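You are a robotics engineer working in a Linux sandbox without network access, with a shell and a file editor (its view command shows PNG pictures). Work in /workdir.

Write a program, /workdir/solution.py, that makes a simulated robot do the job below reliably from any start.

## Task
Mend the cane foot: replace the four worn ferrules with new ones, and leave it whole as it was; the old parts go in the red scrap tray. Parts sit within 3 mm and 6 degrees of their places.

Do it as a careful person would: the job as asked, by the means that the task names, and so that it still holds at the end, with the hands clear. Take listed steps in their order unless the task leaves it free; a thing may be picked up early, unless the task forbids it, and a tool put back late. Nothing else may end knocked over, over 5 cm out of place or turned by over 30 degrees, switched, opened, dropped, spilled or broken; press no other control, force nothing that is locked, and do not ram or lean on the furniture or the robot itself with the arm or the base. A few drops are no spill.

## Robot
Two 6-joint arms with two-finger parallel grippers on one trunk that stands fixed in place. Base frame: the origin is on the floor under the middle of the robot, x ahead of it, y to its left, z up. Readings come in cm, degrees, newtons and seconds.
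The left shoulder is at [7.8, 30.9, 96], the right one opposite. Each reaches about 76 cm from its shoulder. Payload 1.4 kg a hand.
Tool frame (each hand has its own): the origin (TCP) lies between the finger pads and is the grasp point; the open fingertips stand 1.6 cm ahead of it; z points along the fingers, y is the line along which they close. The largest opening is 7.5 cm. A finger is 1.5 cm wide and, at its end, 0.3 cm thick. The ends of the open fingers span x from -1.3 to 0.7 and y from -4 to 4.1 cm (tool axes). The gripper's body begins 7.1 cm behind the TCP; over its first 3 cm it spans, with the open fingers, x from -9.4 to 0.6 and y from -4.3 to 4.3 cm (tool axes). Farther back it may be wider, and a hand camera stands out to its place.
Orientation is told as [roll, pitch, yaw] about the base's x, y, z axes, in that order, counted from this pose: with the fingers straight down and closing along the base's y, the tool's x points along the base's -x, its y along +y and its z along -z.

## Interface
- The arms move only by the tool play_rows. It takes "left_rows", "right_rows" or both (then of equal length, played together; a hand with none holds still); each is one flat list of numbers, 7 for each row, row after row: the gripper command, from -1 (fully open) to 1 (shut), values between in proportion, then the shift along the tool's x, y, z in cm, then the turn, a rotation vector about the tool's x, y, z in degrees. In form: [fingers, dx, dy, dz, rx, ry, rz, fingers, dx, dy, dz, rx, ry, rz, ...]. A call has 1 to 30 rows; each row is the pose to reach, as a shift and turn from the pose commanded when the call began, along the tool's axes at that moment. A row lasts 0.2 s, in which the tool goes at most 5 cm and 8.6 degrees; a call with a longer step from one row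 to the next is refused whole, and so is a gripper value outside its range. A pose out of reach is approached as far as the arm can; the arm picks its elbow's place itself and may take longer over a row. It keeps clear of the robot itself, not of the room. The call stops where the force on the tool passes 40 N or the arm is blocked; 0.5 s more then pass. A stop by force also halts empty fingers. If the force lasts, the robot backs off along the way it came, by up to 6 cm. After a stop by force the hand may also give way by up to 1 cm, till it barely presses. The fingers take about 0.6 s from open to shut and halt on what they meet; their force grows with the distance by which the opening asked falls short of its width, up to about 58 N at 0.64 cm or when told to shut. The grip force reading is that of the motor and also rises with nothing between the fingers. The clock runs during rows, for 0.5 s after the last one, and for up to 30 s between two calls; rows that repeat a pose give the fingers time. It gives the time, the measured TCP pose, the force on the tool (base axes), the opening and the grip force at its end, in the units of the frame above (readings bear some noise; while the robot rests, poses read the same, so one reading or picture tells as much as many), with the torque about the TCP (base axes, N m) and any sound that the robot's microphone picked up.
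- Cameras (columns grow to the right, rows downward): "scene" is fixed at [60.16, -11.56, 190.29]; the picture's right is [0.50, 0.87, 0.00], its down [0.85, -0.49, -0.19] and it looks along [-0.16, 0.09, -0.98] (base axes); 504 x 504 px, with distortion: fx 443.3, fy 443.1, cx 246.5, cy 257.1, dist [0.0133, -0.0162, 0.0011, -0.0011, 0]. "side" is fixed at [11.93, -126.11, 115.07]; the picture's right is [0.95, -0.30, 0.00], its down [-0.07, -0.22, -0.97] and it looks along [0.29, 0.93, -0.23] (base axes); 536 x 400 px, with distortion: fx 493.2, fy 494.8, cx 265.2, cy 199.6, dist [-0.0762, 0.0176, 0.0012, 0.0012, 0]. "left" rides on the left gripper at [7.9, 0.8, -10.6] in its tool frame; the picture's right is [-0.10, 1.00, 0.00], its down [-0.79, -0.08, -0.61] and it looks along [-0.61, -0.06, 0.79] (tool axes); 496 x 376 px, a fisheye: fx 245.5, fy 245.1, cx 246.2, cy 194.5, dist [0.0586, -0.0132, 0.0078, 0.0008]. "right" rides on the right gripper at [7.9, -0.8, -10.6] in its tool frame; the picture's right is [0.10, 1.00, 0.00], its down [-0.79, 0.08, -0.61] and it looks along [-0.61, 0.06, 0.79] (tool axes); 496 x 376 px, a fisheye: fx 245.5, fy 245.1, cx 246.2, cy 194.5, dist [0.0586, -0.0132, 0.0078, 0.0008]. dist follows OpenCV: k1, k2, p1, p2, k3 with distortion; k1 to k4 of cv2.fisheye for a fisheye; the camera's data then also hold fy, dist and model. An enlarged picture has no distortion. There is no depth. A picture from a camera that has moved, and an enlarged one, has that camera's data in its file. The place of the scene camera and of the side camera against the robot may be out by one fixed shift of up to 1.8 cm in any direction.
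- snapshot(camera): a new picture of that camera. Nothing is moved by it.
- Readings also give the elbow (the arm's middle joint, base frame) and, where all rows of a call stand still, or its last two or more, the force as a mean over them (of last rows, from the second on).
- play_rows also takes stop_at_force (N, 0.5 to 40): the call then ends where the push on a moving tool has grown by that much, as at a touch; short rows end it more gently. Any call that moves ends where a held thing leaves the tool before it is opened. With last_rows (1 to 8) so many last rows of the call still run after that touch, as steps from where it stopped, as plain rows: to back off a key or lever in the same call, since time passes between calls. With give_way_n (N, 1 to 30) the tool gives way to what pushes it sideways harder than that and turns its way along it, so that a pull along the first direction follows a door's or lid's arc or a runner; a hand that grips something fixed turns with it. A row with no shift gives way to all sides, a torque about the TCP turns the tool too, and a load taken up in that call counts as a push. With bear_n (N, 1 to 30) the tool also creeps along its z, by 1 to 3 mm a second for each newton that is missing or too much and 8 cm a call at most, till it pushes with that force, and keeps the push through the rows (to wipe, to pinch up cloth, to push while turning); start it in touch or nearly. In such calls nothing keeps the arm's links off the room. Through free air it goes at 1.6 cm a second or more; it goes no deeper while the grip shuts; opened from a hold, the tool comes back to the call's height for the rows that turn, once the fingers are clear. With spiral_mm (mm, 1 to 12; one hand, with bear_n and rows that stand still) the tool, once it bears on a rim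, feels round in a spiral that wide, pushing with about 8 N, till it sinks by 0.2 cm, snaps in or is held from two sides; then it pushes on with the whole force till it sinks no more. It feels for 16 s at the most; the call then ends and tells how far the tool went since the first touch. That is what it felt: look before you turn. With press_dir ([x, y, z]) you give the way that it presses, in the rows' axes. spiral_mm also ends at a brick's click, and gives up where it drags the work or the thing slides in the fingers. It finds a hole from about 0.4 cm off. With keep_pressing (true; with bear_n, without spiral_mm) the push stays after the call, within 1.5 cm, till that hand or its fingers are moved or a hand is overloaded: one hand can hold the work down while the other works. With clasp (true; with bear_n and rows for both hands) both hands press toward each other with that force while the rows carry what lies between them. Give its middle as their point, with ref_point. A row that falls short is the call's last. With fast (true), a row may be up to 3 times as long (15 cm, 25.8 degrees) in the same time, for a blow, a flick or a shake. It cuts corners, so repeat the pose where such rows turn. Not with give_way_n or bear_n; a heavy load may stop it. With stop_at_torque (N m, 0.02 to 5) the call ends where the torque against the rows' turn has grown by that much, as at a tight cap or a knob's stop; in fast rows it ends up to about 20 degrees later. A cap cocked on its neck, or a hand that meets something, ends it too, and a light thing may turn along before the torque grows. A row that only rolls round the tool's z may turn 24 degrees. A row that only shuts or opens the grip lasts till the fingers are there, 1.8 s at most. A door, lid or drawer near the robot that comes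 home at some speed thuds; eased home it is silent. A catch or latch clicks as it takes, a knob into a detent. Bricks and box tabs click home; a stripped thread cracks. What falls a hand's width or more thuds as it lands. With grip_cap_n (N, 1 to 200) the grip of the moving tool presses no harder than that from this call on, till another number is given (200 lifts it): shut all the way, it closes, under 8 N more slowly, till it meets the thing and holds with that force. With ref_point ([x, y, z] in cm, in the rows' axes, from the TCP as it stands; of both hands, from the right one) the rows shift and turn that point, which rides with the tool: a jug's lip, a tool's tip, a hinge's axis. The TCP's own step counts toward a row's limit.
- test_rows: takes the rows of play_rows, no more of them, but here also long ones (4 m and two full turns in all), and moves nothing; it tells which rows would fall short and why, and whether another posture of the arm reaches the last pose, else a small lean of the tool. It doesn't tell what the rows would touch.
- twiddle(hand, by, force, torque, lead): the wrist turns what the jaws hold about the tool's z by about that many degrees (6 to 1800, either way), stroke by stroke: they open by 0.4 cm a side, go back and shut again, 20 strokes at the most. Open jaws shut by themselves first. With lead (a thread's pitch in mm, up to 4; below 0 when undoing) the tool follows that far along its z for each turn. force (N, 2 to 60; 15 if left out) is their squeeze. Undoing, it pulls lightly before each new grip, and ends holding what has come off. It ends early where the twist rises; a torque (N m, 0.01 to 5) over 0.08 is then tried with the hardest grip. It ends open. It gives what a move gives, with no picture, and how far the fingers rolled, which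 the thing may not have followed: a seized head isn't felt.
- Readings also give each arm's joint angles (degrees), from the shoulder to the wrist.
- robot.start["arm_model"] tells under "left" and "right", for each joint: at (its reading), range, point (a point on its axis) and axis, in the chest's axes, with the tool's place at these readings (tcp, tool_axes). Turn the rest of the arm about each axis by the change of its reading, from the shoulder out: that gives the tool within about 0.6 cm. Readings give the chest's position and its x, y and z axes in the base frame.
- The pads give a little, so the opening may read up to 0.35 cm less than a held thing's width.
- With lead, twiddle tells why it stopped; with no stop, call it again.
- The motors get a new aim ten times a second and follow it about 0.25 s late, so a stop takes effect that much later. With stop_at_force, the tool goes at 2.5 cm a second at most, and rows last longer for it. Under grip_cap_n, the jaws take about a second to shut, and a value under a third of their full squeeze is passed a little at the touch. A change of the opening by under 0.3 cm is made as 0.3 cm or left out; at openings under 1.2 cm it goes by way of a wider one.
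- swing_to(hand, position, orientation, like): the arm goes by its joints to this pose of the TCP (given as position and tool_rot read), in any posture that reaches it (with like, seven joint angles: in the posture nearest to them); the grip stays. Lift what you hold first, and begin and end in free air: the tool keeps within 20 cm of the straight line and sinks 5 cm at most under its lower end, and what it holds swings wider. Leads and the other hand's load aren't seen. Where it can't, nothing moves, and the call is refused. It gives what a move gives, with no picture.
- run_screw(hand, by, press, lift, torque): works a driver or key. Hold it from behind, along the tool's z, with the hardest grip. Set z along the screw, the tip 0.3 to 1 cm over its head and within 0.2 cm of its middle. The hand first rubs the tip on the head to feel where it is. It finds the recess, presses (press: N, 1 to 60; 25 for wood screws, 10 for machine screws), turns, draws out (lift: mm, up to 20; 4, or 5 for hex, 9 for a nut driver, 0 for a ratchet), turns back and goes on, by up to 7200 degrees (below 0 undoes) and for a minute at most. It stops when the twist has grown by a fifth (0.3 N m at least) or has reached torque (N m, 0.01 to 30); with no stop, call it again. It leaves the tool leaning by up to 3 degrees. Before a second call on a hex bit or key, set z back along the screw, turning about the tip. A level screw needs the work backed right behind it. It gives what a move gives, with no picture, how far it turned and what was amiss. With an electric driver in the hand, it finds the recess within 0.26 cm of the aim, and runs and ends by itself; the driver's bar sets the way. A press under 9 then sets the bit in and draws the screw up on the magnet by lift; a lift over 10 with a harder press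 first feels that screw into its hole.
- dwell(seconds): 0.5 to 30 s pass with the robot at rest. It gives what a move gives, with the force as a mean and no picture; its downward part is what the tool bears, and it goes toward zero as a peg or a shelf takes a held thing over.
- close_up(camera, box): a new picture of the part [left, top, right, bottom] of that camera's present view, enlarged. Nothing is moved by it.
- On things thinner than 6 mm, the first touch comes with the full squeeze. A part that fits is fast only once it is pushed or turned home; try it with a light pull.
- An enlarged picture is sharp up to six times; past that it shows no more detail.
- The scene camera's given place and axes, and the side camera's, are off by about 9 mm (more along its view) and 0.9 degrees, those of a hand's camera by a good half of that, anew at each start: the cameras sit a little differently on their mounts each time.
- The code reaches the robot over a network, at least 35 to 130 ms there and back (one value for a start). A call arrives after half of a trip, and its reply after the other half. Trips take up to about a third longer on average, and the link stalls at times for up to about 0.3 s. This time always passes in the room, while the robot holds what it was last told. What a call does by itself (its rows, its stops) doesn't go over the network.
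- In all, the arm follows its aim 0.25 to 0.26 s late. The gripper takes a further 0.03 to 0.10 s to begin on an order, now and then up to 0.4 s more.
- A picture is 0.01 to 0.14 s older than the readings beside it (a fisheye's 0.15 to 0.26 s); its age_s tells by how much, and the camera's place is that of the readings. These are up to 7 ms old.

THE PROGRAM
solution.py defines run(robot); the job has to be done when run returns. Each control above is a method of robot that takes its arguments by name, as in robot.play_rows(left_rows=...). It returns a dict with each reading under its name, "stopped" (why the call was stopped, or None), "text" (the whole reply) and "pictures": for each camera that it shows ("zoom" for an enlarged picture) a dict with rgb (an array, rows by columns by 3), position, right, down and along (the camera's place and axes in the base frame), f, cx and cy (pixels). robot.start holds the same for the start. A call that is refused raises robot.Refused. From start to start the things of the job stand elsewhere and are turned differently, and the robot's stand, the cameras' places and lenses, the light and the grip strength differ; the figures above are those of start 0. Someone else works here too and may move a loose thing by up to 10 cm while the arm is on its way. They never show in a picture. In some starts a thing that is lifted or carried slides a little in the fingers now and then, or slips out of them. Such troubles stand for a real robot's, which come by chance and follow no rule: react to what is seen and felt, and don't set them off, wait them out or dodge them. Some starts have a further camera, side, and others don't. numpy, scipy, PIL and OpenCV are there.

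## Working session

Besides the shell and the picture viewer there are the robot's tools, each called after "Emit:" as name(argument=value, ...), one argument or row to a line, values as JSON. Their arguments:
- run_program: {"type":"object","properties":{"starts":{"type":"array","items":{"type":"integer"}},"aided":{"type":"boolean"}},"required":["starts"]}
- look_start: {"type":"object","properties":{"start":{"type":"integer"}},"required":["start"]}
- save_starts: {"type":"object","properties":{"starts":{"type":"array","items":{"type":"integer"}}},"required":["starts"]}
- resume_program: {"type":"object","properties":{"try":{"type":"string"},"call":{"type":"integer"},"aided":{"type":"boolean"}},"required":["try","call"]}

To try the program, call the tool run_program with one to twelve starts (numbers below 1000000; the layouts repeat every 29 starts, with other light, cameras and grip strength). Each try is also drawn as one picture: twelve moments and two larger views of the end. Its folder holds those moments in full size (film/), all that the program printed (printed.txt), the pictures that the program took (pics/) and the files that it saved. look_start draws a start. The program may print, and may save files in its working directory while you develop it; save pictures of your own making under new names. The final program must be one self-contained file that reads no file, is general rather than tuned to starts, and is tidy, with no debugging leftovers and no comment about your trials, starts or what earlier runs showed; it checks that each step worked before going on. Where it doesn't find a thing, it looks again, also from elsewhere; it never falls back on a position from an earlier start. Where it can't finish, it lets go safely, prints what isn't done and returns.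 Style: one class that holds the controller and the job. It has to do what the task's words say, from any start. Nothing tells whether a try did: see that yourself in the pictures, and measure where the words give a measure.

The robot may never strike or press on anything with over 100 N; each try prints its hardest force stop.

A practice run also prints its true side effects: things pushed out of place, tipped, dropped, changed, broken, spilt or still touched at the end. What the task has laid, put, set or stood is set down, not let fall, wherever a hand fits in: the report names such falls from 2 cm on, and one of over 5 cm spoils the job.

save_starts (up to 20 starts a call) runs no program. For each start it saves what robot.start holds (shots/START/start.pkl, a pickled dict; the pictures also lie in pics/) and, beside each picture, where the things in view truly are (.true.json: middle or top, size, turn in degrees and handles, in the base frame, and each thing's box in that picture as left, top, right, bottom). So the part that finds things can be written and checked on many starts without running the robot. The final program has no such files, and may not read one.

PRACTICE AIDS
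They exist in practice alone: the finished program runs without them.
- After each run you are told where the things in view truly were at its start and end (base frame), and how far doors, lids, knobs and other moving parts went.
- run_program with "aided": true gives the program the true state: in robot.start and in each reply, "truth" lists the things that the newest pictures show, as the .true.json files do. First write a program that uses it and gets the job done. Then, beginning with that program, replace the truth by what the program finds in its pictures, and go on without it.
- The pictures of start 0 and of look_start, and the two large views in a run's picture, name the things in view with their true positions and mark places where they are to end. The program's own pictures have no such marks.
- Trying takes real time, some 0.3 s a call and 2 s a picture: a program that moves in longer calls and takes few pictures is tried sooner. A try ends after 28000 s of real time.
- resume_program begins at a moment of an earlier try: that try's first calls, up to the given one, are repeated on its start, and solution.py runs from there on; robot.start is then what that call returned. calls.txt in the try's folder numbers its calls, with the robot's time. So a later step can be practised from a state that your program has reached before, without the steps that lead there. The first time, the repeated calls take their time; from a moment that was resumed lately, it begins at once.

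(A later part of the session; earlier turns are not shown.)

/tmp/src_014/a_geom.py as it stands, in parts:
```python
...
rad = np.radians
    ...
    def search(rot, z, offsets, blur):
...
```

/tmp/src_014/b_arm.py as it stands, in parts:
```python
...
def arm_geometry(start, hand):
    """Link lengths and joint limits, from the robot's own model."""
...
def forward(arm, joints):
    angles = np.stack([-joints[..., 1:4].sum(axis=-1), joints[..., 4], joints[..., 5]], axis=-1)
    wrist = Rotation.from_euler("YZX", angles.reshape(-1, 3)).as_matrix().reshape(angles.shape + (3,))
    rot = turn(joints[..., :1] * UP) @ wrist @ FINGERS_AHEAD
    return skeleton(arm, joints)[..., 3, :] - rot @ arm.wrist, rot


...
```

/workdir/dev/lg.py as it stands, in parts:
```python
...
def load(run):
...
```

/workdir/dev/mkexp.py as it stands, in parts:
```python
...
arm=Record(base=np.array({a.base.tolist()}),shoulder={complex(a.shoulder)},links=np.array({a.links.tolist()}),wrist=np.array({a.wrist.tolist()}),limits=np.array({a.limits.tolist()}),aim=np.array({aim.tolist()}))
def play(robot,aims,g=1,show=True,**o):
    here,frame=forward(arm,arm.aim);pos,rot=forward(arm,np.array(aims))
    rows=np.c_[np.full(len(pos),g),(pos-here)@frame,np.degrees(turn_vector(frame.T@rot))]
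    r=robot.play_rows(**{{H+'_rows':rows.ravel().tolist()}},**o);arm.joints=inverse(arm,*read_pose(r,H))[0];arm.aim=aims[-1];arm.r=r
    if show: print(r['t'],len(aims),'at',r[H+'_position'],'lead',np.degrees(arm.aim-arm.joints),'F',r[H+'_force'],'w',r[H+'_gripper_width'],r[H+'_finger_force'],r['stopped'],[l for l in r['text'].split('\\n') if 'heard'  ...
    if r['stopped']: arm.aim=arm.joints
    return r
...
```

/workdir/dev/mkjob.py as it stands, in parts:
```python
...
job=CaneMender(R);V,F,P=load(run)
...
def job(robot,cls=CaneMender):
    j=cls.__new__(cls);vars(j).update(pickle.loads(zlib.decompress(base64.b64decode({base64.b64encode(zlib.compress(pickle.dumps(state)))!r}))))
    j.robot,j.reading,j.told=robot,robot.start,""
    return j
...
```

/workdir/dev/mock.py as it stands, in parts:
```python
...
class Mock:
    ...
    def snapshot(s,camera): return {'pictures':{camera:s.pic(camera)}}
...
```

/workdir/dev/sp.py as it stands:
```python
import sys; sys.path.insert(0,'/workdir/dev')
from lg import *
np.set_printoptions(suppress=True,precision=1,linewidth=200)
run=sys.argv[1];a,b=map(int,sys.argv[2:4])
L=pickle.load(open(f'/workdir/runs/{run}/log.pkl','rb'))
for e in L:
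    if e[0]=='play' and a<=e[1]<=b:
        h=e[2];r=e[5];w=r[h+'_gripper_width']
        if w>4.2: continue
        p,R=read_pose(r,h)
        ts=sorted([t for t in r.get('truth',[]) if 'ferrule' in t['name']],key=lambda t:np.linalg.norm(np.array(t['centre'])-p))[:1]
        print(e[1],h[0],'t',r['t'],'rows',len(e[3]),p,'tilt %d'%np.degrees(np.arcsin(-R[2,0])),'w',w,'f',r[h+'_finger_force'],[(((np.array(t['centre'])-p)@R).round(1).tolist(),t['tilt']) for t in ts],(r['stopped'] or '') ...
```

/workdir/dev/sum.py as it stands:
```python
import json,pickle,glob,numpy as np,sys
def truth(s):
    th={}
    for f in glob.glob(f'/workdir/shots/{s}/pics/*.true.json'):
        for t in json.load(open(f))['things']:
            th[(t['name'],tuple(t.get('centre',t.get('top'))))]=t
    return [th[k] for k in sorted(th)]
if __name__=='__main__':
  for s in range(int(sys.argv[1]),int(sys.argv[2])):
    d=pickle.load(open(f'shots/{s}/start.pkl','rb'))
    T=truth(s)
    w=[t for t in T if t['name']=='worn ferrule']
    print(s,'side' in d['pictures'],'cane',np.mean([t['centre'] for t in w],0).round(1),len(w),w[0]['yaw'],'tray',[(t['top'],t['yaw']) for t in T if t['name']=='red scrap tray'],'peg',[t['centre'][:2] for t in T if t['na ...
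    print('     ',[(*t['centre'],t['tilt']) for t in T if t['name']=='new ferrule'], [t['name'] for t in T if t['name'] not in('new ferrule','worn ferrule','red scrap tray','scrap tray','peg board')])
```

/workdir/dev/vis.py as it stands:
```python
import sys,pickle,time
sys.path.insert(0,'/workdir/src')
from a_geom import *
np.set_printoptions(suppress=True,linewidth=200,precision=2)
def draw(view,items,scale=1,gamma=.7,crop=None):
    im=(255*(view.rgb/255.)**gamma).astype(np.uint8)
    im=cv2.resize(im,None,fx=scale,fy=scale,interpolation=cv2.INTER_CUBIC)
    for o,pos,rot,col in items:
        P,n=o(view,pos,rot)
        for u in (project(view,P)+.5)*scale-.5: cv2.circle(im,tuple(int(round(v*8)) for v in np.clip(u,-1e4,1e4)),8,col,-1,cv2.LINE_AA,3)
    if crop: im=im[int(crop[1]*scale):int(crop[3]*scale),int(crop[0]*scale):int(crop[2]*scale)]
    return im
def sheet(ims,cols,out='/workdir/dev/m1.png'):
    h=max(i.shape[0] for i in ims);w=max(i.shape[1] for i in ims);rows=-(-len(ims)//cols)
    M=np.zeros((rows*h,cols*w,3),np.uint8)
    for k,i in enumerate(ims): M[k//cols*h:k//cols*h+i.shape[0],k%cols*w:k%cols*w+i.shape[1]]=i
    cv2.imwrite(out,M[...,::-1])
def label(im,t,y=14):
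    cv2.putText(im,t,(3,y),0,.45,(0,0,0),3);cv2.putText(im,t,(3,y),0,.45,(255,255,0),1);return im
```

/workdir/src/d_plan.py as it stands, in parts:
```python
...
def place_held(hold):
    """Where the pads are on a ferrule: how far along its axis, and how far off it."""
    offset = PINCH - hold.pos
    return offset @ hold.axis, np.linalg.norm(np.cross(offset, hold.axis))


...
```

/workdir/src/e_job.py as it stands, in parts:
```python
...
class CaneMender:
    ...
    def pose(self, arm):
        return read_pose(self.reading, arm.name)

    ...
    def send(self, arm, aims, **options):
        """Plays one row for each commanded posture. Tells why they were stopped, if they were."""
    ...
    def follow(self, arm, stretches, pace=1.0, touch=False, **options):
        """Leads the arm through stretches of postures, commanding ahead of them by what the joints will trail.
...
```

Emit:
resume_program(
  try="020_start12",
  call=86,
  aided=true,
)

```text
start 12: the program ran to its end; ended at 309 s after 60 calls; force stops 0; side effects: quad tip is still touched; picture: runs/021_start12/film.png
truly, at the start (base frame, cm): new ferrule middle [47.0, 4.4, 75.4], turned -73.0 degrees; new ferrule middle [63.8, 3.3, 75.4], turned -136.0 degrees; new ferrule middle [46.1, 23.8, 76.0], turned -128.0 degrees; new ferrule middle [44.4, 44.6, 75.4], turned 148.0 degrees; worn ferrule middle [42.5, -14.5, 84.4], turned -90.0 degrees; worn ferrule middle [54.5, -14.5, 84.4], turned -90.0 degrees; worn ferrule middle [42.5, -31.5, 84.4], turned -90.0 degrees; worn ferrule middle [54.5, -31.5, 84.4], turned -90.0 degrees; red scrap tray top [57.9, -40.0, 74.4], turned -114.0 degrees; peg board middle [53.5, 29.1, 75.3], turned -59.0 degrees
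truly, at the end (base frame, cm): new ferrule middle [48.0, -0.3, 77.3], turned -114.0 degrees; new ferrule middle [63.8, 3.3, 75.4], turned -136.0 degrees; new ferrule middle [46.1, 23.8, 76.0], turned -128.0 degrees; new ferrule middle [44.4, 44.6, 75.4], turned 148.0 degrees; worn ferrule middle [61.1, -39.6, 76.4], turned -86.0 degrees; worn ferrule middle [62.8, -45.0, 76.4], turned -90.0 degrees; worn ferrule middle [56.5, -42.0, 76.4], turned -89.0 degrees; worn ferrule middle [50.3, -39.6, 76.4], turned -91.0 degrees; red scrap tray top [57.9, -40.0, 74.4], turned -114.0 degrees; peg board middle [53.5, 29.1, 75.3], turned -59.0 degrees; cane leaflet middle [84.5, -2.5, 87.3], turned -81.0 degrees; scrap tray middle [57.9, -40.0, 75.7], turned -114.0 degrees
2.76 f 7.5 [([0.2, 0.3, 1.2], 80)] 
cap 25 172.9 w 2.41 f 18.7 [([0.2, 0.3, 1.3], 80)] 
   later 174.3 w 2.34 f 21.2 [([0.2, 0.3, 1.3], 80)] 
cap 3 175.3 w 2.67 f 7.7 [([0.2, 0.4, 1.3], 80)] 
   later 177.2 w 2.76 f 7.0 [([0.2, 0.4, 1.2], 80)] 
cap 200 178.2 w 1.95 f 55.5 [([0.2, 0.4, 1.2], 80)] 
   later 179.6 w 1.94 f 54.6 [([0.2, 0.4, 1.2], 80)] 
cap 3 180.6 w 2.58 f 9.0 [([0.2, 0.4, 1.3], 80)] 
   later 182.1 w 2.74 f 7.7 [([0.2, 0.4, 1.3], 80)] 
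cap 15 183.1 w 2.62 f 10.2 [([0.2, 0.4, 1.3], 80)] 
   later 184.5 w 2.62 f 10.4 [([0.2, 0.4, 1.2], 80)] 
cap 6 185.5 w 2.62 f 11.0 [([0.2, 0.4, 1.2], 80)] 
   later 186.9 w 2.62 f 10.5 [([0.2, 0.4, 1.2], 80)] 
cap 3 188.1 w 2.75 f 6.9 [([0.2, 0.4, 1.2], 80)] 
   later 189.5 w 2.75 f 7.4 [([0.1, 0.3, 1.2], 80)] 
carry 15 194.8 w 2.56 f 12.7 [([-0.2, 1.5, 1.9], 80)] 
carry 15 198.6 w 2.56 f 12.2 [([-0.1, 1.1, 1.6], 80)] 
carry 15 202.2 w 2.56 f 12.6 [([-0.4, 1.8, 2.2], 80)] 
carry 15 205.6 w 2.56 f 12.5 [([-0.2, 1.5, 1.9], 80)] 
carry 15 209.2 w 2.56 f 12.7 [([-0.3, 1.5, 1.9], 80)] 
carry 15 212.8 w 2.56 f 12.7 [([-0.2, 1.3, 1.9], 80)] 
carry 15 216.2 w 2.56 f 12.9 [([-0.2, 1.3, 1.9], 80)] 
carry 15 219.8 w 2.56 f 12.6 [([-0.3, 1.6, 2.0], 80)] 
carry 200 224.5 w 1.93 f 57.2 [([-0.3, 1.6, 1.9], 80)] 
carry 200 228.1 w 1.93 f 57.1 [([-0.2, 1.3, 1.8], 80)] 
carry 200 231.7 w 1.93 f 56.3 [([-0.2, 1.3, 1.8], 80)] 
carry 200 235.3 w 1.93 f 56.8 [([-0.2, 1.2, 1.8], 80)] 
carry 200 238.7 w 1.93 f 56.7 [([-0.1, 1.2, 1.8], 80)] 
carry 200 242.3 w 1.93 f 56.9 [([-0.3, 1.5, 1.8], 80)] 
carry 200 245.7 w 1.93 f 56.3 [([-0.2, 1.3, 1.9], 80)] 
carry 200 249.3 w 1.93 f 57.0 [([-0.3, 1.5, 1.9], 80)] 
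carry 8 253.8 w 2.63 f 10.3 [([-0.2, 1.3, 1.8], 80)] 
carry 8 257.4 w 2.63 f 10.2 [([-0.4, 1.8, 2.2], 79)] 
carry 8 261.0 w 2.63 f 9.7 [([-0.2, 1.6, 2.4], 78)] 
carry 8 264.6 w 2.63 f 10.2 [([-0.1, 1.5, 2.4], 78)] 
carry 8 268.2 w 2.62 f 9.8 [([-0.1, 1.5, 2.5], 77)] 
carry 8 271.6 w 2.62 f 10.1 [([0.0, 1.4, 2.4], 77)] 
carry 8 275.2 w 2.62 f 10.0 [([0.0, 1.2, 2.3], 77)] 
carry 8 278.9 w 2.63 f 9.8 [([0.2, 1.2, 2.1], 82)] 
carry 3 283.5 w 2.73 f 7.3 [([-0.0, 1.6, 2.5], 82)] 
carry 3 287.6 w 2.76 f 6.4 [([0.4, 0.4, 1.7], 82)] 
carry 3 291.4 w 2.76 f 6.7 [([0.2, 0.8, 1.9], 82)] 
carry 3 294.9 w 2.76 f 7.3 [([0.0, 1.6, 2.4], 82)] 
carry 3 298.5 w 2.76 f 6.9 [([0.0, 1.6, 2.3], 82)] 
carry 3 302.1 w 2.76 f 6.7 [([0.1, 1.4, 2.3], 82)] 
carry 3 305.7 w 2.76 f 6.8 [([0.1, 1.4, 2.5], 79)] 
carry 3 309.3 w 2.76 f 6.6 [([0.1, 1.3, 2.4], 79)]
```

```bash
cd /workdir && head -30 runs/021_start12/printed.txt | cut -c1-150
```

```text
start 161.7 w 2.95 f 3.0 [([0.2, 0.4, 1.2], 82)] 
cap 8 163.2 w 2.85 f 5.1 [([0.2, 0.3, 1.3], 80)] 
   later 164.6 w 2.85 f 5.4 [([0.2, 0.3, 1.3], 80)] 
cap 3 165.6 w 2.85 f 5.2 [([0.2, 0.4, 1.2], 80)] 
   later 167.0 w 2.85 f 5.1 [([0.2, 0.4, 1.2], 80)] 
cap 15 168.0 w 2.61 f 11.0 [([0.2, 0.4, 1.3], 80)] 
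   later 169.4 w 2.61 f 11.0 [([0.2, 0.4, 1.2], 80)] 
cap 3 170.5 w 2.72 f 6.7 [([0.2, 0.3, 1.2], 80)] 
   later 171.9 w 2.76 f 7.5 [([0.2, 0.3, 1.2], 80)] 
cap 25 172.9 w 2.41 f 18.7 [([0.2, 0.3, 1.3], 80)] 
   later 174.3 w 2.34 f 21.2 [([0.2, 0.3, 1.3], 80)] 
cap 3 175.3 w 2.67 f 7.7 [([0.2, 0.4, 1.3], 80)] 
   later 177.2 w 2.76 f 7.0 [([0.2, 0.4, 1.2], 80)] 
cap 200 178.2 w 1.95 f 55.5 [([0.2, 0.4, 1.2], 80)] 
   later 179.6 w 1.94 f 54.6 [([0.2, 0.4, 1.2], 80)] 
cap 3 180.6 w 2.58 f 9.0 [([0.2, 0.4, 1.3], 80)] 
   later 182.1 w 2.74 f 7.7 [([0.2, 0.4, 1.3], 80)] 
cap 15 183.1 w 2.62 f 10.2 [([0.2, 0.4, 1.3], 80)] 
   later 184.5 w 2.62 f 10.4 [([0.2, 0.4, 1.2], 80)] 
cap 6 185.5 w 2.62 f 11.0 [([0.2, 0.4, 1.2], 80)] 
   later 186.9 w 2.62 f 10.5 [([0.2, 0.4, 1.2], 80)] 
cap 3 188.1 w 2.75 f 6.9 [([0.2, 0.4, 1.2], 80)] 
   later 189.5 w 2.75 f 7.4 [([0.1, 0.3, 1.2], 80)] 
carry 15 194.8 w 2.56 f 12.7 [([-0.2, 1.5, 1.9], 80)] 
carry 15 198.6 w 2.56 f 12.2 [([-0.1, 1.1, 1.6], 80)] 
carry 15 202.2 w 2.56 f 12.6 [([-0.4, 1.8, 2.2], 80)] 
carry 15 205.6 w 2.56 f 12.5 [([-0.2, 1.5, 1.9], 80)] 
carry 15 209.2 w 2.56 f 12.7 [([-0.3, 1.5, 1.9], 80)] 
carry 15 212.8 w 2.56 f 12.7 [([-0.2, 1.3, 1.9], 80)] 
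carry 15 216.2 w 2.56 f 12.9 [([-0.2, 1.3, 1.9], 80)] 
```

```bash
cd /workdir && cat > /tmp/y3.py <<'EOF'
def run(robot):
    j=job(robot);arm=j.fitter=j.arms[1];arm.opening=0
    def err():
        r=j.reading;p,R=j.pose(arm)
        t=min([t for t in r.get('truth',[]) if 'ferrule' in t['name']],key=lambda t:np.linalg.norm(np.array(t['centre'])-p))
        return (np.array(t['centre'])-p)
    robot.snapshot(camera='right')
    j.send(arm,np.array([arm.aim]));e0=err();q=arm.joints;print('joints',np.degrees(q),'az',j.reading['right_tool_rot'])
    for k in range(6):
        d=np.eye(6)[k];lever=(forward(arm,q+rad(1)*d)[0]-forward(arm,q)[0])
        out=[]
        for s in (1,-1,1,-1):
            j.follow(arm,[[q+s*rad(3 if k<3 else 6)*d],[q]],.4,touch=True);a=err()-e0
            j.send(arm,np.array([arm.aim]*3));out.append(f'{(err()-e0).round(1)}{"" if np.abs(err()-e0-a).max()<.2 else "*"}')
        print('joint',k,'cm/deg',lever,*out)
EOF
python dev/mkjob.py 020_start12 86 /tmp/y3.py
```

```text
(no output)
```

Emit:
resume_program(
  try="020_start12",
  call=86,
  aided=true,
)

```text
start 12: the program ran to its end; ended at 246 s after 50 calls; force stops 0; side effects: quad tip is still touched; picture: runs/022_start12/film.png
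truly, at the start (base frame, cm): new ferrule middle [47.0, 4.4, 75.4], turned -73.0 degrees; new ferrule middle [63.8, 3.3, 75.4], turned -136.0 degrees; new ferrule middle [46.1, 23.8, 76.0], turned -128.0 degrees; new ferrule middle [44.4, 44.6, 75.4], turned 148.0 degrees; worn ferrule middle [42.5, -14.5, 84.4], turned -90.0 degrees; worn ferrule middle [54.5, -14.5, 84.4], turned -90.0 degrees; worn ferrule middle [42.5, -31.5, 84.4], turned -90.0 degrees; worn ferrule middle [54.5, -31.5, 84.4], turned -90.0 degrees; red scrap tray top [57.9, -40.0, 74.4], turned -114.0 degrees; peg board middle [53.5, 29.1, 75.3], turned -59.0 degrees
truly, at the end (base frame, cm): new ferrule middle [45.3, -1.6, 80.0], turned -107.0 degrees; new ferrule middle [63.8, 3.3, 75.4], turned -136.0 degrees; new ferrule middle [46.1, 23.8, 76.0], turned -128.0 degrees; new ferrule middle [44.4, 44.6, 75.4], turned 148.0 degrees; worn ferrule middle [61.1, -39.6, 76.4], turned -86.0 degrees; worn ferrule middle [62.8, -45.0, 76.4], turned -90.0 degrees; worn ferrule middle [56.5, -42.0, 76.4], turned -89.0 degrees; worn ferrule middle [50.3, -39.6, 76.4], turned -91.0 degrees; red scrap tray top [57.9, -40.0, 74.4], turned -114.0 degrees; peg board middle [53.5, 29.1, 75.3], turned -59.0 degrees; cane leaflet middle [84.5, -2.5, 87.3], turned -81.0 degrees; scrap tray middle [57.9, -40.0, 75.7], turned -114.0 degrees
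joints [ 51.59  33.09 -56.52 -67.43 -30.   -89.66] az [0.8, 30.0, 141.7]
joint 0 cm/deg [-0.52  0.67  0.  ] [ 0.   0.1  0. ] [ 0.2 -0.1  0. ] [ 0.   0.1  0. ] [ 0.2 -0.1  0. ]
joint 1 cm/deg [ 0.16  0.2   0.79] [ 0.2 -0.1  0. ] [ 0.1  0.1 -0. ] [ 0.2 -0.   0. ] [ 0.1 -0.  -0.1]
joint 2 cm/deg [ 0.32  0.4   0.4 ] [ 0.2 -0.   0. ] [ 0.1 -0.  -0. ] [ 0.1  0.   0. ] [ 0.1 -0.   0. ]
joint 3 cm/deg [ 0.21  0.27 -0.  ] [ 0.1  0.  -0. ] [ 0.1 -0.  -0. ] [ 0.1  0.   0. ] [ 0.2 -0.  -0. ]
joint 4 cm/deg [-0.17  0.13 -0.21] [ 0.1  0.  -0. ] [ 0.2 -0.  -0. ] [ 0.   0.1  0. ] [ 0.1 -0.1 -0. ]
joint 5 cm/deg [-0.05 -0.06  0.  ] [ 0.1  0.1  0. ] [ 0.2 -0.1  0. ] [ 0.1  0.1 -0.1] [ 0.1 -0.1 -0.1]
```

```bash
cd /workdir && cat > dev/gr.py <<'EOF'
import sys,re; sys.path.insert(0,'/workdir/dev')
from lg import *
np.set_printoptions(suppress=True,precision=1,linewidth=200,sign=' ')
# planned hold against the first sighted hold, and the course of each put_on
for run in sys.argv[1:]:
    V,F,P=load(run);T=open(f'runs/{run}/trace.txt').read().split('\n');plan=None;out=[]
    marks=[(int(re.search(r'#(\d+)',l).group(1)),l.split()[0],k) for k,l in enumerate(T) if re.match(r'[a-z_]+ #\d+',l)]
    for (n,name,k),(m,_,_) in zip(marks,marks[1:]):
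        if name!='put_on': continue
        fs=[f for f in F if n<f.n<=m and f.kind=='ferrule'];ns=sorted({f.n for f in fs})
        if not ns: continue
        row=[]
        for q in ns:
            f=max([f for f in fs if f.n==q],key=lambda f:f.score);p,R=V[q].tool;h=Record(pos=(f.pos-p)@R,axis=f.axis@R);a,o=place_held(h)
            row.append((a,o,np.degrees(np.arctan2(-h.axis[0],-h.axis[2])),f.score))
        row=np.array(row);print(run[4:],n,'looks',len(ns),'first along %.1f off %.1f slope %d'%tuple(row[0,:3]),'last %.1f %.1f %d'%tuple(row[-1,:3]),'scores %.2f-%.2f'%(row[:,3].min(),row[:,3].max()))
EOF
python dev/gr.py 020_start{9,12,21,3,11,20,24,26,27}
```

```text
start9 86 looks 6 first along 0.8 off 0.1 slope 53 last 0.7 0.1 56 scores 0.72-0.94
start9 129 looks 5 first along 1.5 off 0.4 slope 49 last 1.5 0.3 49 scores 0.68-0.80
start9 173 looks 5 first along 1.3 off 0.1 slope 49 last 1.3 0.3 78 scores 0.73-0.93
start9 206 looks 4 first along 0.7 off 0.1 slope 52 last 0.7 0.1 54 scores 0.88-0.92
start9 247 looks 5 first along 1.3 off 0.4 slope 48 last 1.4 0.3 51 scores 0.56-0.77
start12 86 looks 5 first along 0.9 off 0.2 slope 47 last 0.8 0.7 90 scores 0.37-0.83
start12 130 looks 4 first along 0.9 off 0.1 slope 51 last 0.9 0.1 52 scores 0.75-0.86
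start12 193 looks 6 first along 1.3 off 0.2 slope 43 last 1.3 0.2 49 scores 0.77-0.87
start12 393 looks 5 first along 1.4 off 0.3 slope 49 last 1.5 0.1 54 scores 0.84-0.92
start21 90 looks 6 first along 1.3 off 0.1 slope 45 last 1.4 0.1 43 scores 0.91-0.95
start21 137 looks 4 first along 1.2 off 0.1 slope 53 last 1.2 0.2 50 scores 0.82-0.86
start21 178 looks 5 first along 1.5 off 0.1 slope 43 last 1.4 0.0 48 scores 0.63-0.75
start21 220 looks 4 first along 1.4 off 0.1 slope 49 last 1.3 0.3 47 scores 0.76-0.82
start3 88 looks 5 first along 1.0 off 0.5 slope 56 last 0.9 0.5 61 scores 0.85-0.94
start3 130 looks 5 first along 1.1 off 0.2 slope 48 last 1.1 0.1 45 scores 0.81-0.85
start3 223 looks 6 first along 1.1 off 0.4 slope 46 last 1.2 0.1 53 scores 0.87-0.90
start3 268 looks 6 first along 1.1 off 0.2 slope 47 last 1.2 0.3 50 scores 0.64-0.74
start11 69 looks 4 first along 0.8 off 0.2 slope 48 last 0.8 0.2 47 scores 0.94-0.94
start11 95 looks 4 first along 0.8 off 0.2 slope 50 last 0.7 0.1 49 scores 0.90-0.93
start11 133 looks 4 first along 1.2 off 0.2 slope 52 last 1.2 0.1 51 scores 0.72-0.78
start11 172 looks 4 first along 1.1 off 0.8 slope 50 last 1.1 0.3 45 scores 0.76-0.92
start20 81 looks 5 first along 0.6 off 0.2 slope 52 last 0.6 0.2 50 scores 0.79-0.89
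start20 136 looks 5 first along 1.0 off 0.4 slope 45 last 0.9 0.2 46 scores 0.75-0.89
start20 178 looks 4 first along 1.1 off 0.5 slope 48 last 1.0 0.1 45 scores 0.88-0.92
start20 218 looks 6 first along 1.2 off 0.5 slope 56 last 1.2 0.3 54 scores 0.71-0.80
start24 88 looks 4 first along 0.8 off 0.1 slope 52 last 0.7 0.1 58 scores 0.90-0.92
start24 126 looks 4 first along 0.9 off 0.2 slope 58 last 0.9 0.2 61 scores 0.88-0.92
start24 164 looks 3 first along 1.0 off 0.1 slope 57 last 1.0 0.2 60 scores 0.84-0.92
start24 202 looks 5 first along 0.7 off 0.2 slope 53 last 0.7 0.1 52 scores 0.80-0.86
start26 84 looks 5 first along 1.5 off 0.0 slope 44 last 1.4 0.1 46 scores 0.88-0.93
start26 126 looks 2 first along 0.9 off 0.8 slope 59 last 1.0 1.2 57 scores 0.77-0.88
start26 158 looks 5 first along 1.4 off 0.2 slope 46 last 1.5 0.2 49 scores 0.86-0.88
start26 202 looks 4 first along 1.7 off 0.3 slope 46 last 1.7 0.3 46 scores 0.65-0.71
start26 243 looks 11 first along 0.8 off 0.5 slope 63 last 0.6 0.1 65 scores 0.70-0.90
start27 88 looks 8 first along 1.5 off 0.4 slope 49 last 1.3 0.3 67 scores 0.62-0.89
start27 139 looks 6 first along 1.4 off 0.0 slope 46 last 1.4 0.2 46 scores 0.85-0.89
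start27 182 looks 4 first along 1.3 off 0.4 slope 54 last 1.4 0.2 55 scores 0.83-0.91
start27 222 looks 5 first along 0.9 off 0.4 slope 56 last 0.9 0.4 56 scores 0.77-0.83
```

```bash
cd /workdir && sed -n '/^lay_down #161/,/^survey #175/p' runs/020_start3/trace.txt | cut -c1-170; sed -n '/^fetch #194/,/^survey #198/p' runs/020_start3/trace.txt | cut -c1-170; python dev/sp.py 020_start3 161 175 | cut -c1-170; sed -n '/^fetch #103/,/^survey #111/p' runs/020_start20/trace.txt | cut -c1-170
```

```text
lay_down #161 t318 [ 55.08 -31.6   84.57]
    162 t322 l at [46.64  3.78 79.03] t 14 az 6 miss [-0.27  0.14 -0.42] F [8.3, -6.3, -1.3] w 3.75
    163 t323 l at [47.11  3.53 76.43] t 15 az 6 miss [ 0.2  -0.11  0.18] F [0.6, 0.1, 1.5] w 3.75 touch
    165 t327 l at [47.19  3.49 82.39] t 16 az 6 miss [ 0.06 -0.02 -0.02] F [0.6, 1.4, -3.2] w 5.04
fetch #165 t327 [47.33  3.67 75.64] [ 55.08 -31.6   84.57]
plan_pick #165 t327 [47.33  3.67 75.64] [ 55.08 -31.6   84.57]
   -> right hold [0.66 0.   1.3 ] [-0.82 -0.   -0.57] cpu 3.8
    166 t334 l at [ 24.86  40.82 103.41] t 19 az 30 miss [ 0.11 -0.03  0.83] F [3.8, -0.6, 3.0] w 5.04
    167 t339 r at [46.86  2.27 81.04] t -26 az -80 miss [-0.68 -0.24 -0.46] F [-3.6, -1.2, 2.5] w 7.48
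      loose#168 0.80 at [47.35  4.02 75.38] d [ 0.02  0.36 -0.26] axis [ 0.02 -0.99  0.11]
    169 t342 r at [47.48  3.06 79.82] t -29 az -87 miss [0.11 0.24 0.61] F [8.2, 1.9, -1.6] w 4.79
    170 t343 r at [47.78  3.22 81.36] t -30 az -87 miss [0.41 0.4  2.15] F [1.5, -0.1, -2.6] w 4.79
    171 t344 r at [47.59  3.32 82.13] t -29 az -87 miss [0.22 0.5  2.92] F [0.1, -1.2, -3.5] w 4.79
    172 t346 r at [48.27  3.85 81.39] t -31 az -87 miss [0.9  1.03 5.18] F [1.3, -0.8, 3.6] w 4.79 touch
Trouble: the right hand shut on 0.0 cm, which is no ferrule
recover #173 t350
    175 t353 r at [49.21  4.35 90.56] t -33 az -87 miss [0.98 0.52 5.28] F [-1.0, 0.8, -4.0] w 4.98 touch
survey #175 t353
fetch #194 t391 [45.33 12.33 75.64] [ 55.08 -31.6   84.57]
plan_pick #194 t391 [45.33 12.33 75.64] [ 55.08 -31.6   84.57]
   -> right hold [-1.    0.    1.37] [ 0.77 -0.   -0.64] cpu 2.8
    195 t398 l at [ 24.69  40.72 102.73] t 19 az 29 miss [-0.06 -0.13  0.15] F [3.1, 1.2, 2.6] w 4.17
Trouble: something holds the right arm back
recover #197 t405
    198 t406 r at [44.5  12.44 89.63] t 35 az 79 miss [ 0.15  0.32 -0.98] F [-1.3, -3.1, -2.3] w 7.48 touch
survey #198 t406
161 l t 318.1 rows 6 [66.5 25.3 80.1] tilt 43 w 3.75 f 5.2 [([0.1, 0.4, 0.7], 89)] 
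162 l t 321.9 rows 10 [46.6  3.8 79. ] tilt 14 w 3.75 f 4.9 [([0.1, 0.0, 0.8], 89)] 
163 l t 323.4 rows 5 [47.1  3.5 76.4] tilt 15 w 3.75 f 4.6 [([0.1, 0.1, 0.7], 88)] 
173 r t 350.0 rows 2 [48.2  3.8 81.3] tilt -30 w 0.0 f 15.1 [([-3.0, -1.4, 5.0], 82)] 
fetch #103 t199 [57.13 12.75 75.11] [ 42.32 -14.74  84.05]
plan_pick #103 t199 [57.13 12.75 75.11] [ 42.32 -14.74  84.05]
   -> right hold [-0.8   0.    1.56] [ 0.57 -0.   -0.82] cpu 2.0
    104 t206 r at [56.2  11.55 80.92] t 47 az 62 miss [-0.15  0.3   0.33] F [-8.7, -5.6, 1.4] w 7.5
      loose#105 0.68 at [57.4 11.3 75.3] d [ 0.27 -1.45  0.18] axis [ 0.49  0.76 -0.44]
plan_pick #105 t206 [57.4 11.3 75.9] [ 42.32 -14.74  84.05]
   -> left hold [0.66 0.   0.1 ] [-0.82 -0.    0.57] cpu 2.0
    106 t215 r at [ 21.32 -45.21 102.78] t 19 az -45 miss [0.01 0.11 0.23] F [2.6, -1.1, 2.9] w 7.5
    107 t219 l at [57.23 11.9  80.82] t 8 az 63 miss [-0.42  0.01 -0.26] F [-11.0, 3.9, 1.6] w 7.47
      loose#108 0.75 at [57.63 12.57 75.41] d [ 0.23  1.28 -0.48] axis [-0.46 -0.87  0.16]
plan_pick #108 t219 [57.63 12.57 75.41] [ 42.32 -14.74  84.05]
   -> left hold [-1.06  0.    1.3 ] [ 0.82 -0.   -0.57] cpu 2.7
    109 t224 l at [56.94 11.23 81.06] t 25 az 63 miss [ 0.08 -0.03 -0.06] F [-4.0, 2.5, 0.7] w 7.47
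      loose#110 0.66 at [58.   16.52 75.36] d [ 0.37  3.94 -0.05] axis [0.95 0.27 0.14]
Trouble: the hand camera can't tell how a ferrule lies
recover #110 t224
    111 t226 l at [57.01 11.29 85.02] t 25 az 63 miss [ 0.07  0.06 -0.04] F [-4.2, 2.3, -1.3] w 7.47 touch
survey #111 t226
```

```bash
cd /workdir && cat > dev/jt.py <<'EOF'
import sys; sys.path.insert(0,'/workdir/dev')
from lg import *
np.set_printoptions(suppress=True,precision=1,linewidth=220,sign=' ')
run=sys.argv[1];a,b=map(int,sys.argv[2:4])
start=pickle.load(open(f'/workdir/shots/{int(run.split("start")[1])%29}/start.pkl','rb'))
L=pickle.load(open(f'/workdir/runs/{run}/log.pkl','rb'))
print(np.degrees(arm_geometry(start,'right').limits))
for e in L:
    if e[0]=='play' and a<=e[1]<=b:
        h=e[2];r=e[5];arm=arm_geometry(start,h)
        print(e[1],h[0],r['t'],len(e[3]),'aim',np.degrees(e[3][-1]),forward(arm,e[3][-1])[0],'got',np.degrees(e[4]),r[h+'_position'],r[h+'_joint angles'])
EOF
python dev/jt.py 020_start3 166 173; python dev/jt.py 020_start3 195 198; ls runs/020_start3 | head -20; grep -n "" runs/020_start3/calls.txt | sed -n 167,172p
```

```text
[[-148.   -28.  -161.2 -101.8  -88.  -118. ]
 [ 173.   178.    11.8   74.2   88.   118. ]]
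166 l 334.0 15 aim [ 30.  109.3 -95.3 -85.8  -0.5   0.6] [  24.3   40.4  102.8] got [ 29.8 108.  -93.2 -86.2  -0.    0.1] [24.86, 40.82, 103.41] [-29.8, -18.0, 0.0, 106.9, 72.4, 90.0, -0.1]
167 r 338.8 21 aim [ 26.1  32.5 -55.7 -60.4  26.4 108.4] [ 47.    2.5  80.1] got [ 26.1  34.3 -56.6 -61.   25.6 108. ] [46.86, 2.27, 81.04] [26.1, 55.6, 0.0, 70.5, 47.2, 64.4, 108.1]
169 r 341.7 12 aim [ 26.7  35.4 -67.9 -44.1  24.6 117.8] [ 47.4   2.6  77.9] got [ 26.8  36.5 -65.5 -47.8  25.9 117.1] [47.48, 3.06, 79.82] [26.8, 53.5, 0.0, 79.2, 34.1, 64.2, 117.1]
170 r 342.9 9 aim [ 26.7  35.8 -68.8 -43.2  24.2 118.5] [ 47.4   2.5  77.8] got [ 26.7  38.1 -65.2 -48.6  26.1 117.1] [47.78, 3.22, 81.36] [26.8, 51.8, 0.0, 79.2, 34.7, 64.0, 117.2]
171 r 344.1 8 aim [ 26.8  35.1 -69.7 -42.3  23.7 119.2] [ 47.1   2.2  76.8] got [ 26.9  39.1 -65.1 -49.7  26.1 117.2] [47.59, 3.32, 82.13] [27.0, 50.9, 0.0, 78.9, 35.9, 63.8, 117.2]
172 r 346.2 8 aim [ 26.7  30.4 -71.  -37.2  23.2 120. ] [ 46.6   1.7  72.7] got [ 27.   37.6 -65.1 -46.1  26.7 117.3] [48.27, 3.85, 81.39] [27.0, 52.4, 0.0, 78.8, 32.4, 63.3, 117.3]
173 r 350.0 2 aim [ 26.7  30.4 -71.  -37.2  23.2 120. ] [ 46.6   1.7  72.7] got [ 27.   37.6 -65.3 -45.8  26.7 117.2] [48.25, 3.84, 81.3] [27.0, 52.4, 0.0, 79.1, 32.0, 63.3, 117.3]
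[[-148.   -28.  -161.2 -101.8  -88.  -118. ]
 [ 173.   178.    11.8   74.2   88.   118. ]]
195 l 398.4 20 aim [ 30.1 109.4 -95.9 -85.6   0.6  -0.2] [  24.    40.7  102.6] got [ 29.6 108.7 -95.2 -84.9   0.1   0.2] [24.69, 40.72, 102.73] [-29.7, -18.7, 0.0, 108.9, 71.2, 90.1, -0.3]
196 r 404.1 26 aim [ 43.9  29.5 -48.  -46.8  18.  -30.7] [ 43.8  10.6  77.7] got [ 44.   37.  -42.1 -55.   20.4 -31.7] [44.39, 12.09, 87.2] [44.0, 53.0, 0.0, 55.8, 41.3, 69.6, -31.7]
198 r 406.3 4 aim [ 44.8  37.4 -36.1 -60.4  18.  -28.8] [ 44.3  12.5  90.2] got [ 44.6  37.2 -36.9 -59.5  18.4 -29.4] [44.5, 12.44, 89.63] [44.6, 52.9, 0.0, 50.5, 45.7, 71.6, -29.3]
calls.txt
film
film.png
log.pkl
pics
printed.txt
solution.py
trace.txt
167:167 338.8 s play_rows
168:168 338.8 s close_up
169:169 341.7 s play_rows
170:170 342.9 s play_rows
171:171 344.1 s play_rows
172:172 346.2 s play_rows
```

```bash
cd /workdir && cat > /tmp/x5.py <<'EOF'
def run(robot):
    def tail(r): print('   >>',[l for l in r['text'].split('\n') if not l.startswith(('left','right','chest','t:'))], [k for k in r if not k.startswith(('left','right','chest'))])
    r=play(robot,[arm.aim]);q=arm.aim
    for roll in (112,116,117.5,119,123):
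        goal=q.copy();goal[5]=rad(roll)
        r=play(robot,[goal]*3);tail(r)
    r=play(robot,list(np.linspace(arm.aim,q,5)[1:])+[q]);tail(r)
    goal=q.copy();goal[5]=rad(112)
    r=play(robot,[goal]*2);tail(r)
EOF
python dev/mkexp.py 020_start3 167 right /tmp/x5.py
```

```text
(no output)
```

Emit:
resume_program(
  try="020_start3",
  call=167,
)

```text
start 3: the program ran to its end; ended at 348 s after 8 calls; force stops 0; side effects: none; picture: runs/023_start3/film.png
truly, at the start (base frame, cm): new ferrule middle [56.1, 9.9, 75.4], turned 79.0 degrees; new ferrule middle [41.2, 3.0, 75.4], turned -164.0 degrees; new ferrule middle [59.6, 38.6, 75.4], turned 94.0 degrees; new ferrule middle [66.9, 26.0, 75.4], turned 29.0 degrees; worn ferrule middle [42.5, -14.5, 84.4], turned -90.0 degrees; worn ferrule middle [54.5, -14.5, 84.4], turned -90.0 degrees; worn ferrule middle [42.5, -31.5, 84.4], turned -90.0 degrees; worn ferrule middle [54.5, -31.5, 84.4], turned -90.0 degrees; red scrap tray top [53.0, -44.5, 74.4], turned -90.0 degrees; peg board middle [49.6, 27.6, 75.3], turned -89.0 degrees; scrap tray middle [53.0, -44.5, 75.7], turned -90.0 degrees
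truly, at the end (base frame, cm): new ferrule middle [42.5, -14.5, 84.4], turned -139.0 degrees; new ferrule middle [42.5, -31.5, 84.4], turned 150.0 degrees; new ferrule middle [59.6, 38.6, 75.4], turned 94.0 degrees; new ferrule middle [47.2, 3.8, 75.4], turned -2.0 degrees; worn ferrule middle [51.7, -42.4, 76.4], turned -99.0 degrees; worn ferrule middle [59.2, -42.5, 76.4], turned -90.0 degrees; worn ferrule middle [46.2, -41.8, 76.4], turned -90.0 degrees; worn ferrule middle [55.7, -46.3, 76.4], turned -91.0 degrees; red scrap tray top [53.0, -44.5, 74.4], turned -90.0 degrees; peg board middle [49.6, 27.6, 75.3], turned -89.0 degrees; cane leaflet middle [77.1, -3.3, 87.3], turned -84.0 degrees
339.9 1 at [47.15, 2.4, 81.1] lead [ 0.  -1.9  1.2 -0.5  0.7  0.3] F [1.6, 0.3, 2.2] w 0.0 44.8 None []
341.1 3 at [47.41, 2.43, 81.09] lead [ 0.  -1.8  1.  -0.4  0.7  0.6] F [-2.2, -1.0, 2.0] w 0.0 44.2 None []
   >> [] ['stopped', 'text', 't', 'pictures']
342.3 3 at [47.72, 2.52, 81.06] lead [-0.  -1.7  0.9 -0.4  0.7  0.4] F [-6.3, -2.6, 1.1] w 0.0 44.5 None []
   >> [] ['stopped', 'text', 't', 'pictures']
343.5 3 at [47.75, 2.45, 80.86] lead [ 0.  -1.5  0.9 -0.3  0.7  0.7] F [-7.8, -3.4, 1.2] w 0.0 44.7 None []
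   >> [] ['stopped', 'text', 't', 'pictures']
344.6 3 at [47.97, 2.4, 80.77] lead [ 0.2 -0.9 -0.1  0.5  0.7  1.8] F [-10.2, -4.0, 1.3] w 0.0 44.6 None []
   >> [] ['stopped', 'text', 't', 'pictures']
345.4 3 at [47.87, 2.37, 80.73] lead [ 0.1 -0.8 -0.2  0.9  0.8  5.8] F [-10.7, -3.5, 1.6] w 0.0 44.5 None []
   >> [] ['stopped', 'text', 't', 'pictures']
347.0 5 at [46.98, 2.16, 80.78] lead [ 0.3 -0.5 -0.8  1.3  0.5  4.7] F [-8.5, -2.8, 1.4] w 0.0 44.0 None []
   >> [] ['stopped', 'text', 't', 'pictures']
347.9 2 at [47.13, 2.23, 80.86] lead [ 0.3 -0.4 -1.2  1.6  0.4  6.5] F [-10.2, -4.4, 2.5] w 0.0 44.6 None []
   >> [] ['stopped', 'text', 't', 'pictures']
```

```bash
cd /workdir && cat runs/023_start3/printed.txt | cut -c1-330 | head -8
```

```text
339.9 1 at [47.15, 2.4, 81.1] lead [ 0.  -1.9  1.2 -0.5  0.7  0.3] F [1.6, 0.3, 2.2] w 0.0 44.8 None []
341.1 3 at [47.41, 2.43, 81.09] lead [ 0.  -1.8  1.  -0.4  0.7  0.6] F [-2.2, -1.0, 2.0] w 0.0 44.2 None []
   >> [] ['stopped', 'text', 't', 'pictures']
342.3 3 at [47.72, 2.52, 81.06] lead [-0.  -1.7  0.9 -0.4  0.7  0.4] F [-6.3, -2.6, 1.1] w 0.0 44.5 None []
   >> [] ['stopped', 'text', 't', 'pictures']
343.5 3 at [47.75, 2.45, 80.86] lead [ 0.  -1.5  0.9 -0.3  0.7  0.7] F [-7.8, -3.4, 1.2] w 0.0 44.7 None []
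   >> [] ['stopped', 'text', 't', 'pictures']
344.6 3 at [47.97, 2.4, 80.77] lead [ 0.2 -0.9 -0.1  0.5  0.7  1.8] F [-10.2, -4.0, 1.3] w 0.0 44.6 None []
```

```bash
cd /workdir && grep -m3 -E "shift|tray#" runs/020_start15/trace.txt | cut -c1-250; grep -E "tray#" runs/020_start15/trace.txt | head -3 | cut -c1-200; sed -n '/^survey #19/,/^seize/p' runs/020_start15/trace.txt | cut -c1-220 | head -50; python dev/sum.py 0 29 | grep -E "^[0-9]" | cut -c1-200
```

```text
      tray#3 namespace(pos=array([68.41, -1.28, 73.95]), yaw=np.float64(0.7747970018577292), share=0.992467043314501)
   shift [-1.03 -0.19 -0.6 ] cane [50.54 10.9  73.95] tray namespace(pos=array([68.41, -1.28, 73.95]), yaw=np.float64(0.7747970018577292), share=0.992467043314501)
      tray#21 namespace(pos=array([68.48, -1.33, 73.95]), yaw=np.float64(0.7517451319704788), share=0.9624060150375939)
      tray#3 namespace(pos=array([68.41, -1.28, 73.95]), yaw=np.float64(0.7747970018577292), share=0.992467043314501)
      tray#21 namespace(pos=array([68.48, -1.33, 73.95]), yaw=np.float64(0.7517451319704788), share=0.9624060150375939)
      tray#51 namespace(pos=array([68.47, -1.4 , 73.95]), yaw=np.float64(0.757567483519425), share=0.9586466165413534)
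survey #19 t31
    20 t34 l at [ 21.22  44.97 102.75] t 19 az 45 miss [-0.12 -0.35  0.19] F [1.0, -0.7, -3.6] w 4.18
      tray#21 namespace(pos=array([68.48, -1.33, 73.95]), yaw=np.float64(0.7517451319704788), share=0.9624060150375939)
      loose#22 0.94 at [29.79 40.06 75.18] d [ 0.12  0.06 -0.26] axis [-0.57 -0.81  0.14]
      loose#23 0.95 at [26.65 26.36 74.95] d [-0.02  0.02 -0.49] axis [-0.36  0.92  0.15]
      loose#24 0.94 at [36.73 22.68 75.15] d [ 0.07 -0.32 -0.3 ] axis [0.02 0.99 0.14]
      loose#25 0.43 at [13.26 65.56 75.31] d [ 1.26  0.23 -0.13] axis [-0.95 -0.28  0.14]
      loose#26 0.84 at [37.21 27.6  75.53] d [-0.12 -0.4   0.09] axis [ 0.01 -0.01  1.  ]
      loose#27 0.40 at [12.14 48.49 75.5 ] d [-0.86 -0.18  0.05] axis [ 0.96 -0.24  0.15]
      loose#28 0.42 at [40.71 52.05 75.6 ] d [0.71 0.39 0.15] axis [ 0.97 -0.2  -0.16]
      loose#29 0.93 at [29.77 40.17 75.  ] d [-1.57 -1.49 -0.45] axis [-0.56 -0.81  0.15]
      loose#30 0.33 at [61.64 41.82 75.66] d [0.31 0.49 0.22] axis [ 0.92 -0.38  0.14]
      loose#31 0.36 at [72.22 36.65 75.63] d [0.55 0.32 0.18] axis [-0.87  0.47  0.14]
      loose#32 0.95 at [26.63 26.43 74.77] d [ 0.29 -2.24 -0.68] axis [-0.35  0.92  0.15]
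      loose#33 0.39 at [74.91 35.3  75.6 ] d [-0.75  0.97  0.15] axis [ 0.89 -0.43  0.14]
      loose#34 0.45 at [ 5.41 48.77 75.21] d [ 0.08 -0.56 -0.23] axis [-0.97  0.02 -0.23]
      loose#35 0.94 at [26.7  26.22 75.3 ] d [-0.63  2.22 -0.15] axis [-0.36  0.92  0.16]
    36 t51 l at [ 22.54  15.99 102.32] t 18 az -41 miss [-0.07 -0.09 -0.24] F [-1.2, 4.2, -3.5] w 4.18
      loose#38 0.93 at [13.32 65.45 75.44] d [-0.01 -0.22 -0.01] axis [-0.95 -0.28  0.16]
   loose [([29.8, 39.9, 75.4], 'new'), ([26.7, 26.2, 75.4], 'new'), ([36.7, 22.6, 75.4], 'new'), ([37.2, 27.4, 76.0], 'worn'), ([13.3, 65.4, 75.5], 'new')] tray [68.48 -1.33 73.95] board [39.67 12.33 73.95]
seize #38 t51 [48.92 21.17 84.35]
0 True cane [ 48.5 -23.   84.4] 4 -90.0 tray [([53.0, -44.5, 74.4], -90.0)] peg [[48.9, 34.3]]
1 True cane [ 48.5 -13.   84.4] 4 -90.0 tray [([58.4, -27.1, 74.4], -76.0)] peg [[52.4, 42.8]]
2 True cane [ 48.5 -23.   84.4] 4 -90.0 tray [([55.7, -40.3, 74.4], 102.0)] peg [[50.0, 32.0]]
3 True cane [ 48.5 -23.   84.4] 4 -90.0 tray [([53.0, -44.5, 74.4], -90.0)] peg [[49.6, 27.6]]
4 True cane [50.6 18.  84.4] 4 -45.0 tray [([56.1, 31.7, 74.4], -115.0)] peg [[15.0, 52.3]]
5 True cane [ 48.5 -13.   84.4] 4 -90.0 tray [([53.0, -34.5, 74.4], -90.0)] peg [[50.0, 42.0]]
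6 True cane [ 48.5 -23.   84.4] 4 -90.0 tray [([61.7, -37.8, 74.4], 1.0)] peg [[58.9, 31.6]]
7 True cane [ 48.5 -23.   84.4] 4 -90.0 tray [([53.0, -44.5, 74.4], -90.0)] peg [[50.0, 32.0]]
8 True cane [ 48.5 -23.   84.4] 4 -90.0 tray [([53.0, -44.5, 74.4], -90.0)] peg [[50.0, 32.0]]
9 True cane [ 48.5 -23.   84.4] 4 -90.0 tray [([60.3, -38.1, 74.4], 65.0)] peg []
10 True cane [ 48.5 -18.   84.4] 4 -90.0 tray [([55.7, -33.0, 74.4], -79.0)] peg [[50.2, 40.9]]
11 True cane [ 43.5 -48.   84.4] 4 -90.0 tray [([48.0, -69.5, 74.4], -90.0)] peg [[47.0, 5.8]]
12 True cane [ 48.5 -23.   84.4] 4 -90.0 tray [([57.9, -40.0, 74.4], -114.0)] peg [[53.5, 29.1]]
13 True cane [ 48.5 -23.   84.4] 4 -90.0 tray [([56.5, -39.1, 74.4], -45.0)] peg [[49.2, 34.5]]
14 True cane [ 48.5 -23.   84.4] 4 -90.0 tray [([53.0, -44.5, 74.4], -90.0)] peg [[50.0, 32.0]]
15 True cane [50.6 11.  84.4] 4 -45.0 tray [([68.9, -1.1, 74.4], -45.0)] peg [[12.7, 50.9]]
16 True cane [ 48.5 -18.   84.4] 4 -90.0 tray [([61.0, -33.1, 74.4], -79.0)] peg [[54.5, 31.4]]
17 True cane [ 48.5 -23.   84.4] 4 -90.0 tray [([59.2, -39.1, 74.4], 86.0)] peg [[48.9, 32.4]]
18 True cane [ 48.5 -23.   84.4] 4 -90.0 tray [([56.2, -40.2, 74.4], 35.0)] peg [[49.6, 27.8]]
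19 True cane [ 48.5 -23.   84.4] 4 -90.0 tray [([53.8, -41.5, 74.4], -104.0)] peg [[49.2, 32.8]]
20 True cane [ 48.5 -23.   84.4] 4 -90.0 tray [([53.0, -44.5, 74.4], -90.0)] peg [[50.2, 29.9]]
21 True cane [ 43.5 -13.   84.4] 4 -90.0 tray [([48.9, -30.7, 74.4], 23.0)] peg [[45.0, 42.0]]
22 True cane [ 48.5 -23.   84.4] 4 -90.0 tray [([63.1, -35.6, 74.4], -176.0)] peg [[50.0, 32.0]]
23 True cane [ 48.5 -23.   84.4] 4 -90.0 tray [([53.0, -44.5, 74.4], -90.0)] peg [[50.0, 32.0]]
24 True cane [ 48.5 -23.   84.4] 4 -90.0 tray [([53.0, -44.5, 74.4], -90.0)] peg [[59.1, 31.1]]
25 True cane [ 48.5 -18.   84.4] 4 -90.0 tray [([53.0, -39.5, 74.4], -90.0)] peg [[55.3, 30.9]]
26 True cane [ 43.5 -18.   84.4] 4 -90.0 tray [([48.0, -39.5, 74.4], -90.0)] peg [[50.9, 36.7]]
27 True cane [ 48.5 -23.   84.4] 4 -90.0 tray [([62.0, -31.4, 74.4], -175.0)] peg [[52.2, 31.4]]
28 True cane [ 43.5 -48.   84.4] 4 -90.0 tray [([48.0, -69.5, 74.4], -90.0)] peg [[47.7, 5.5]]
```

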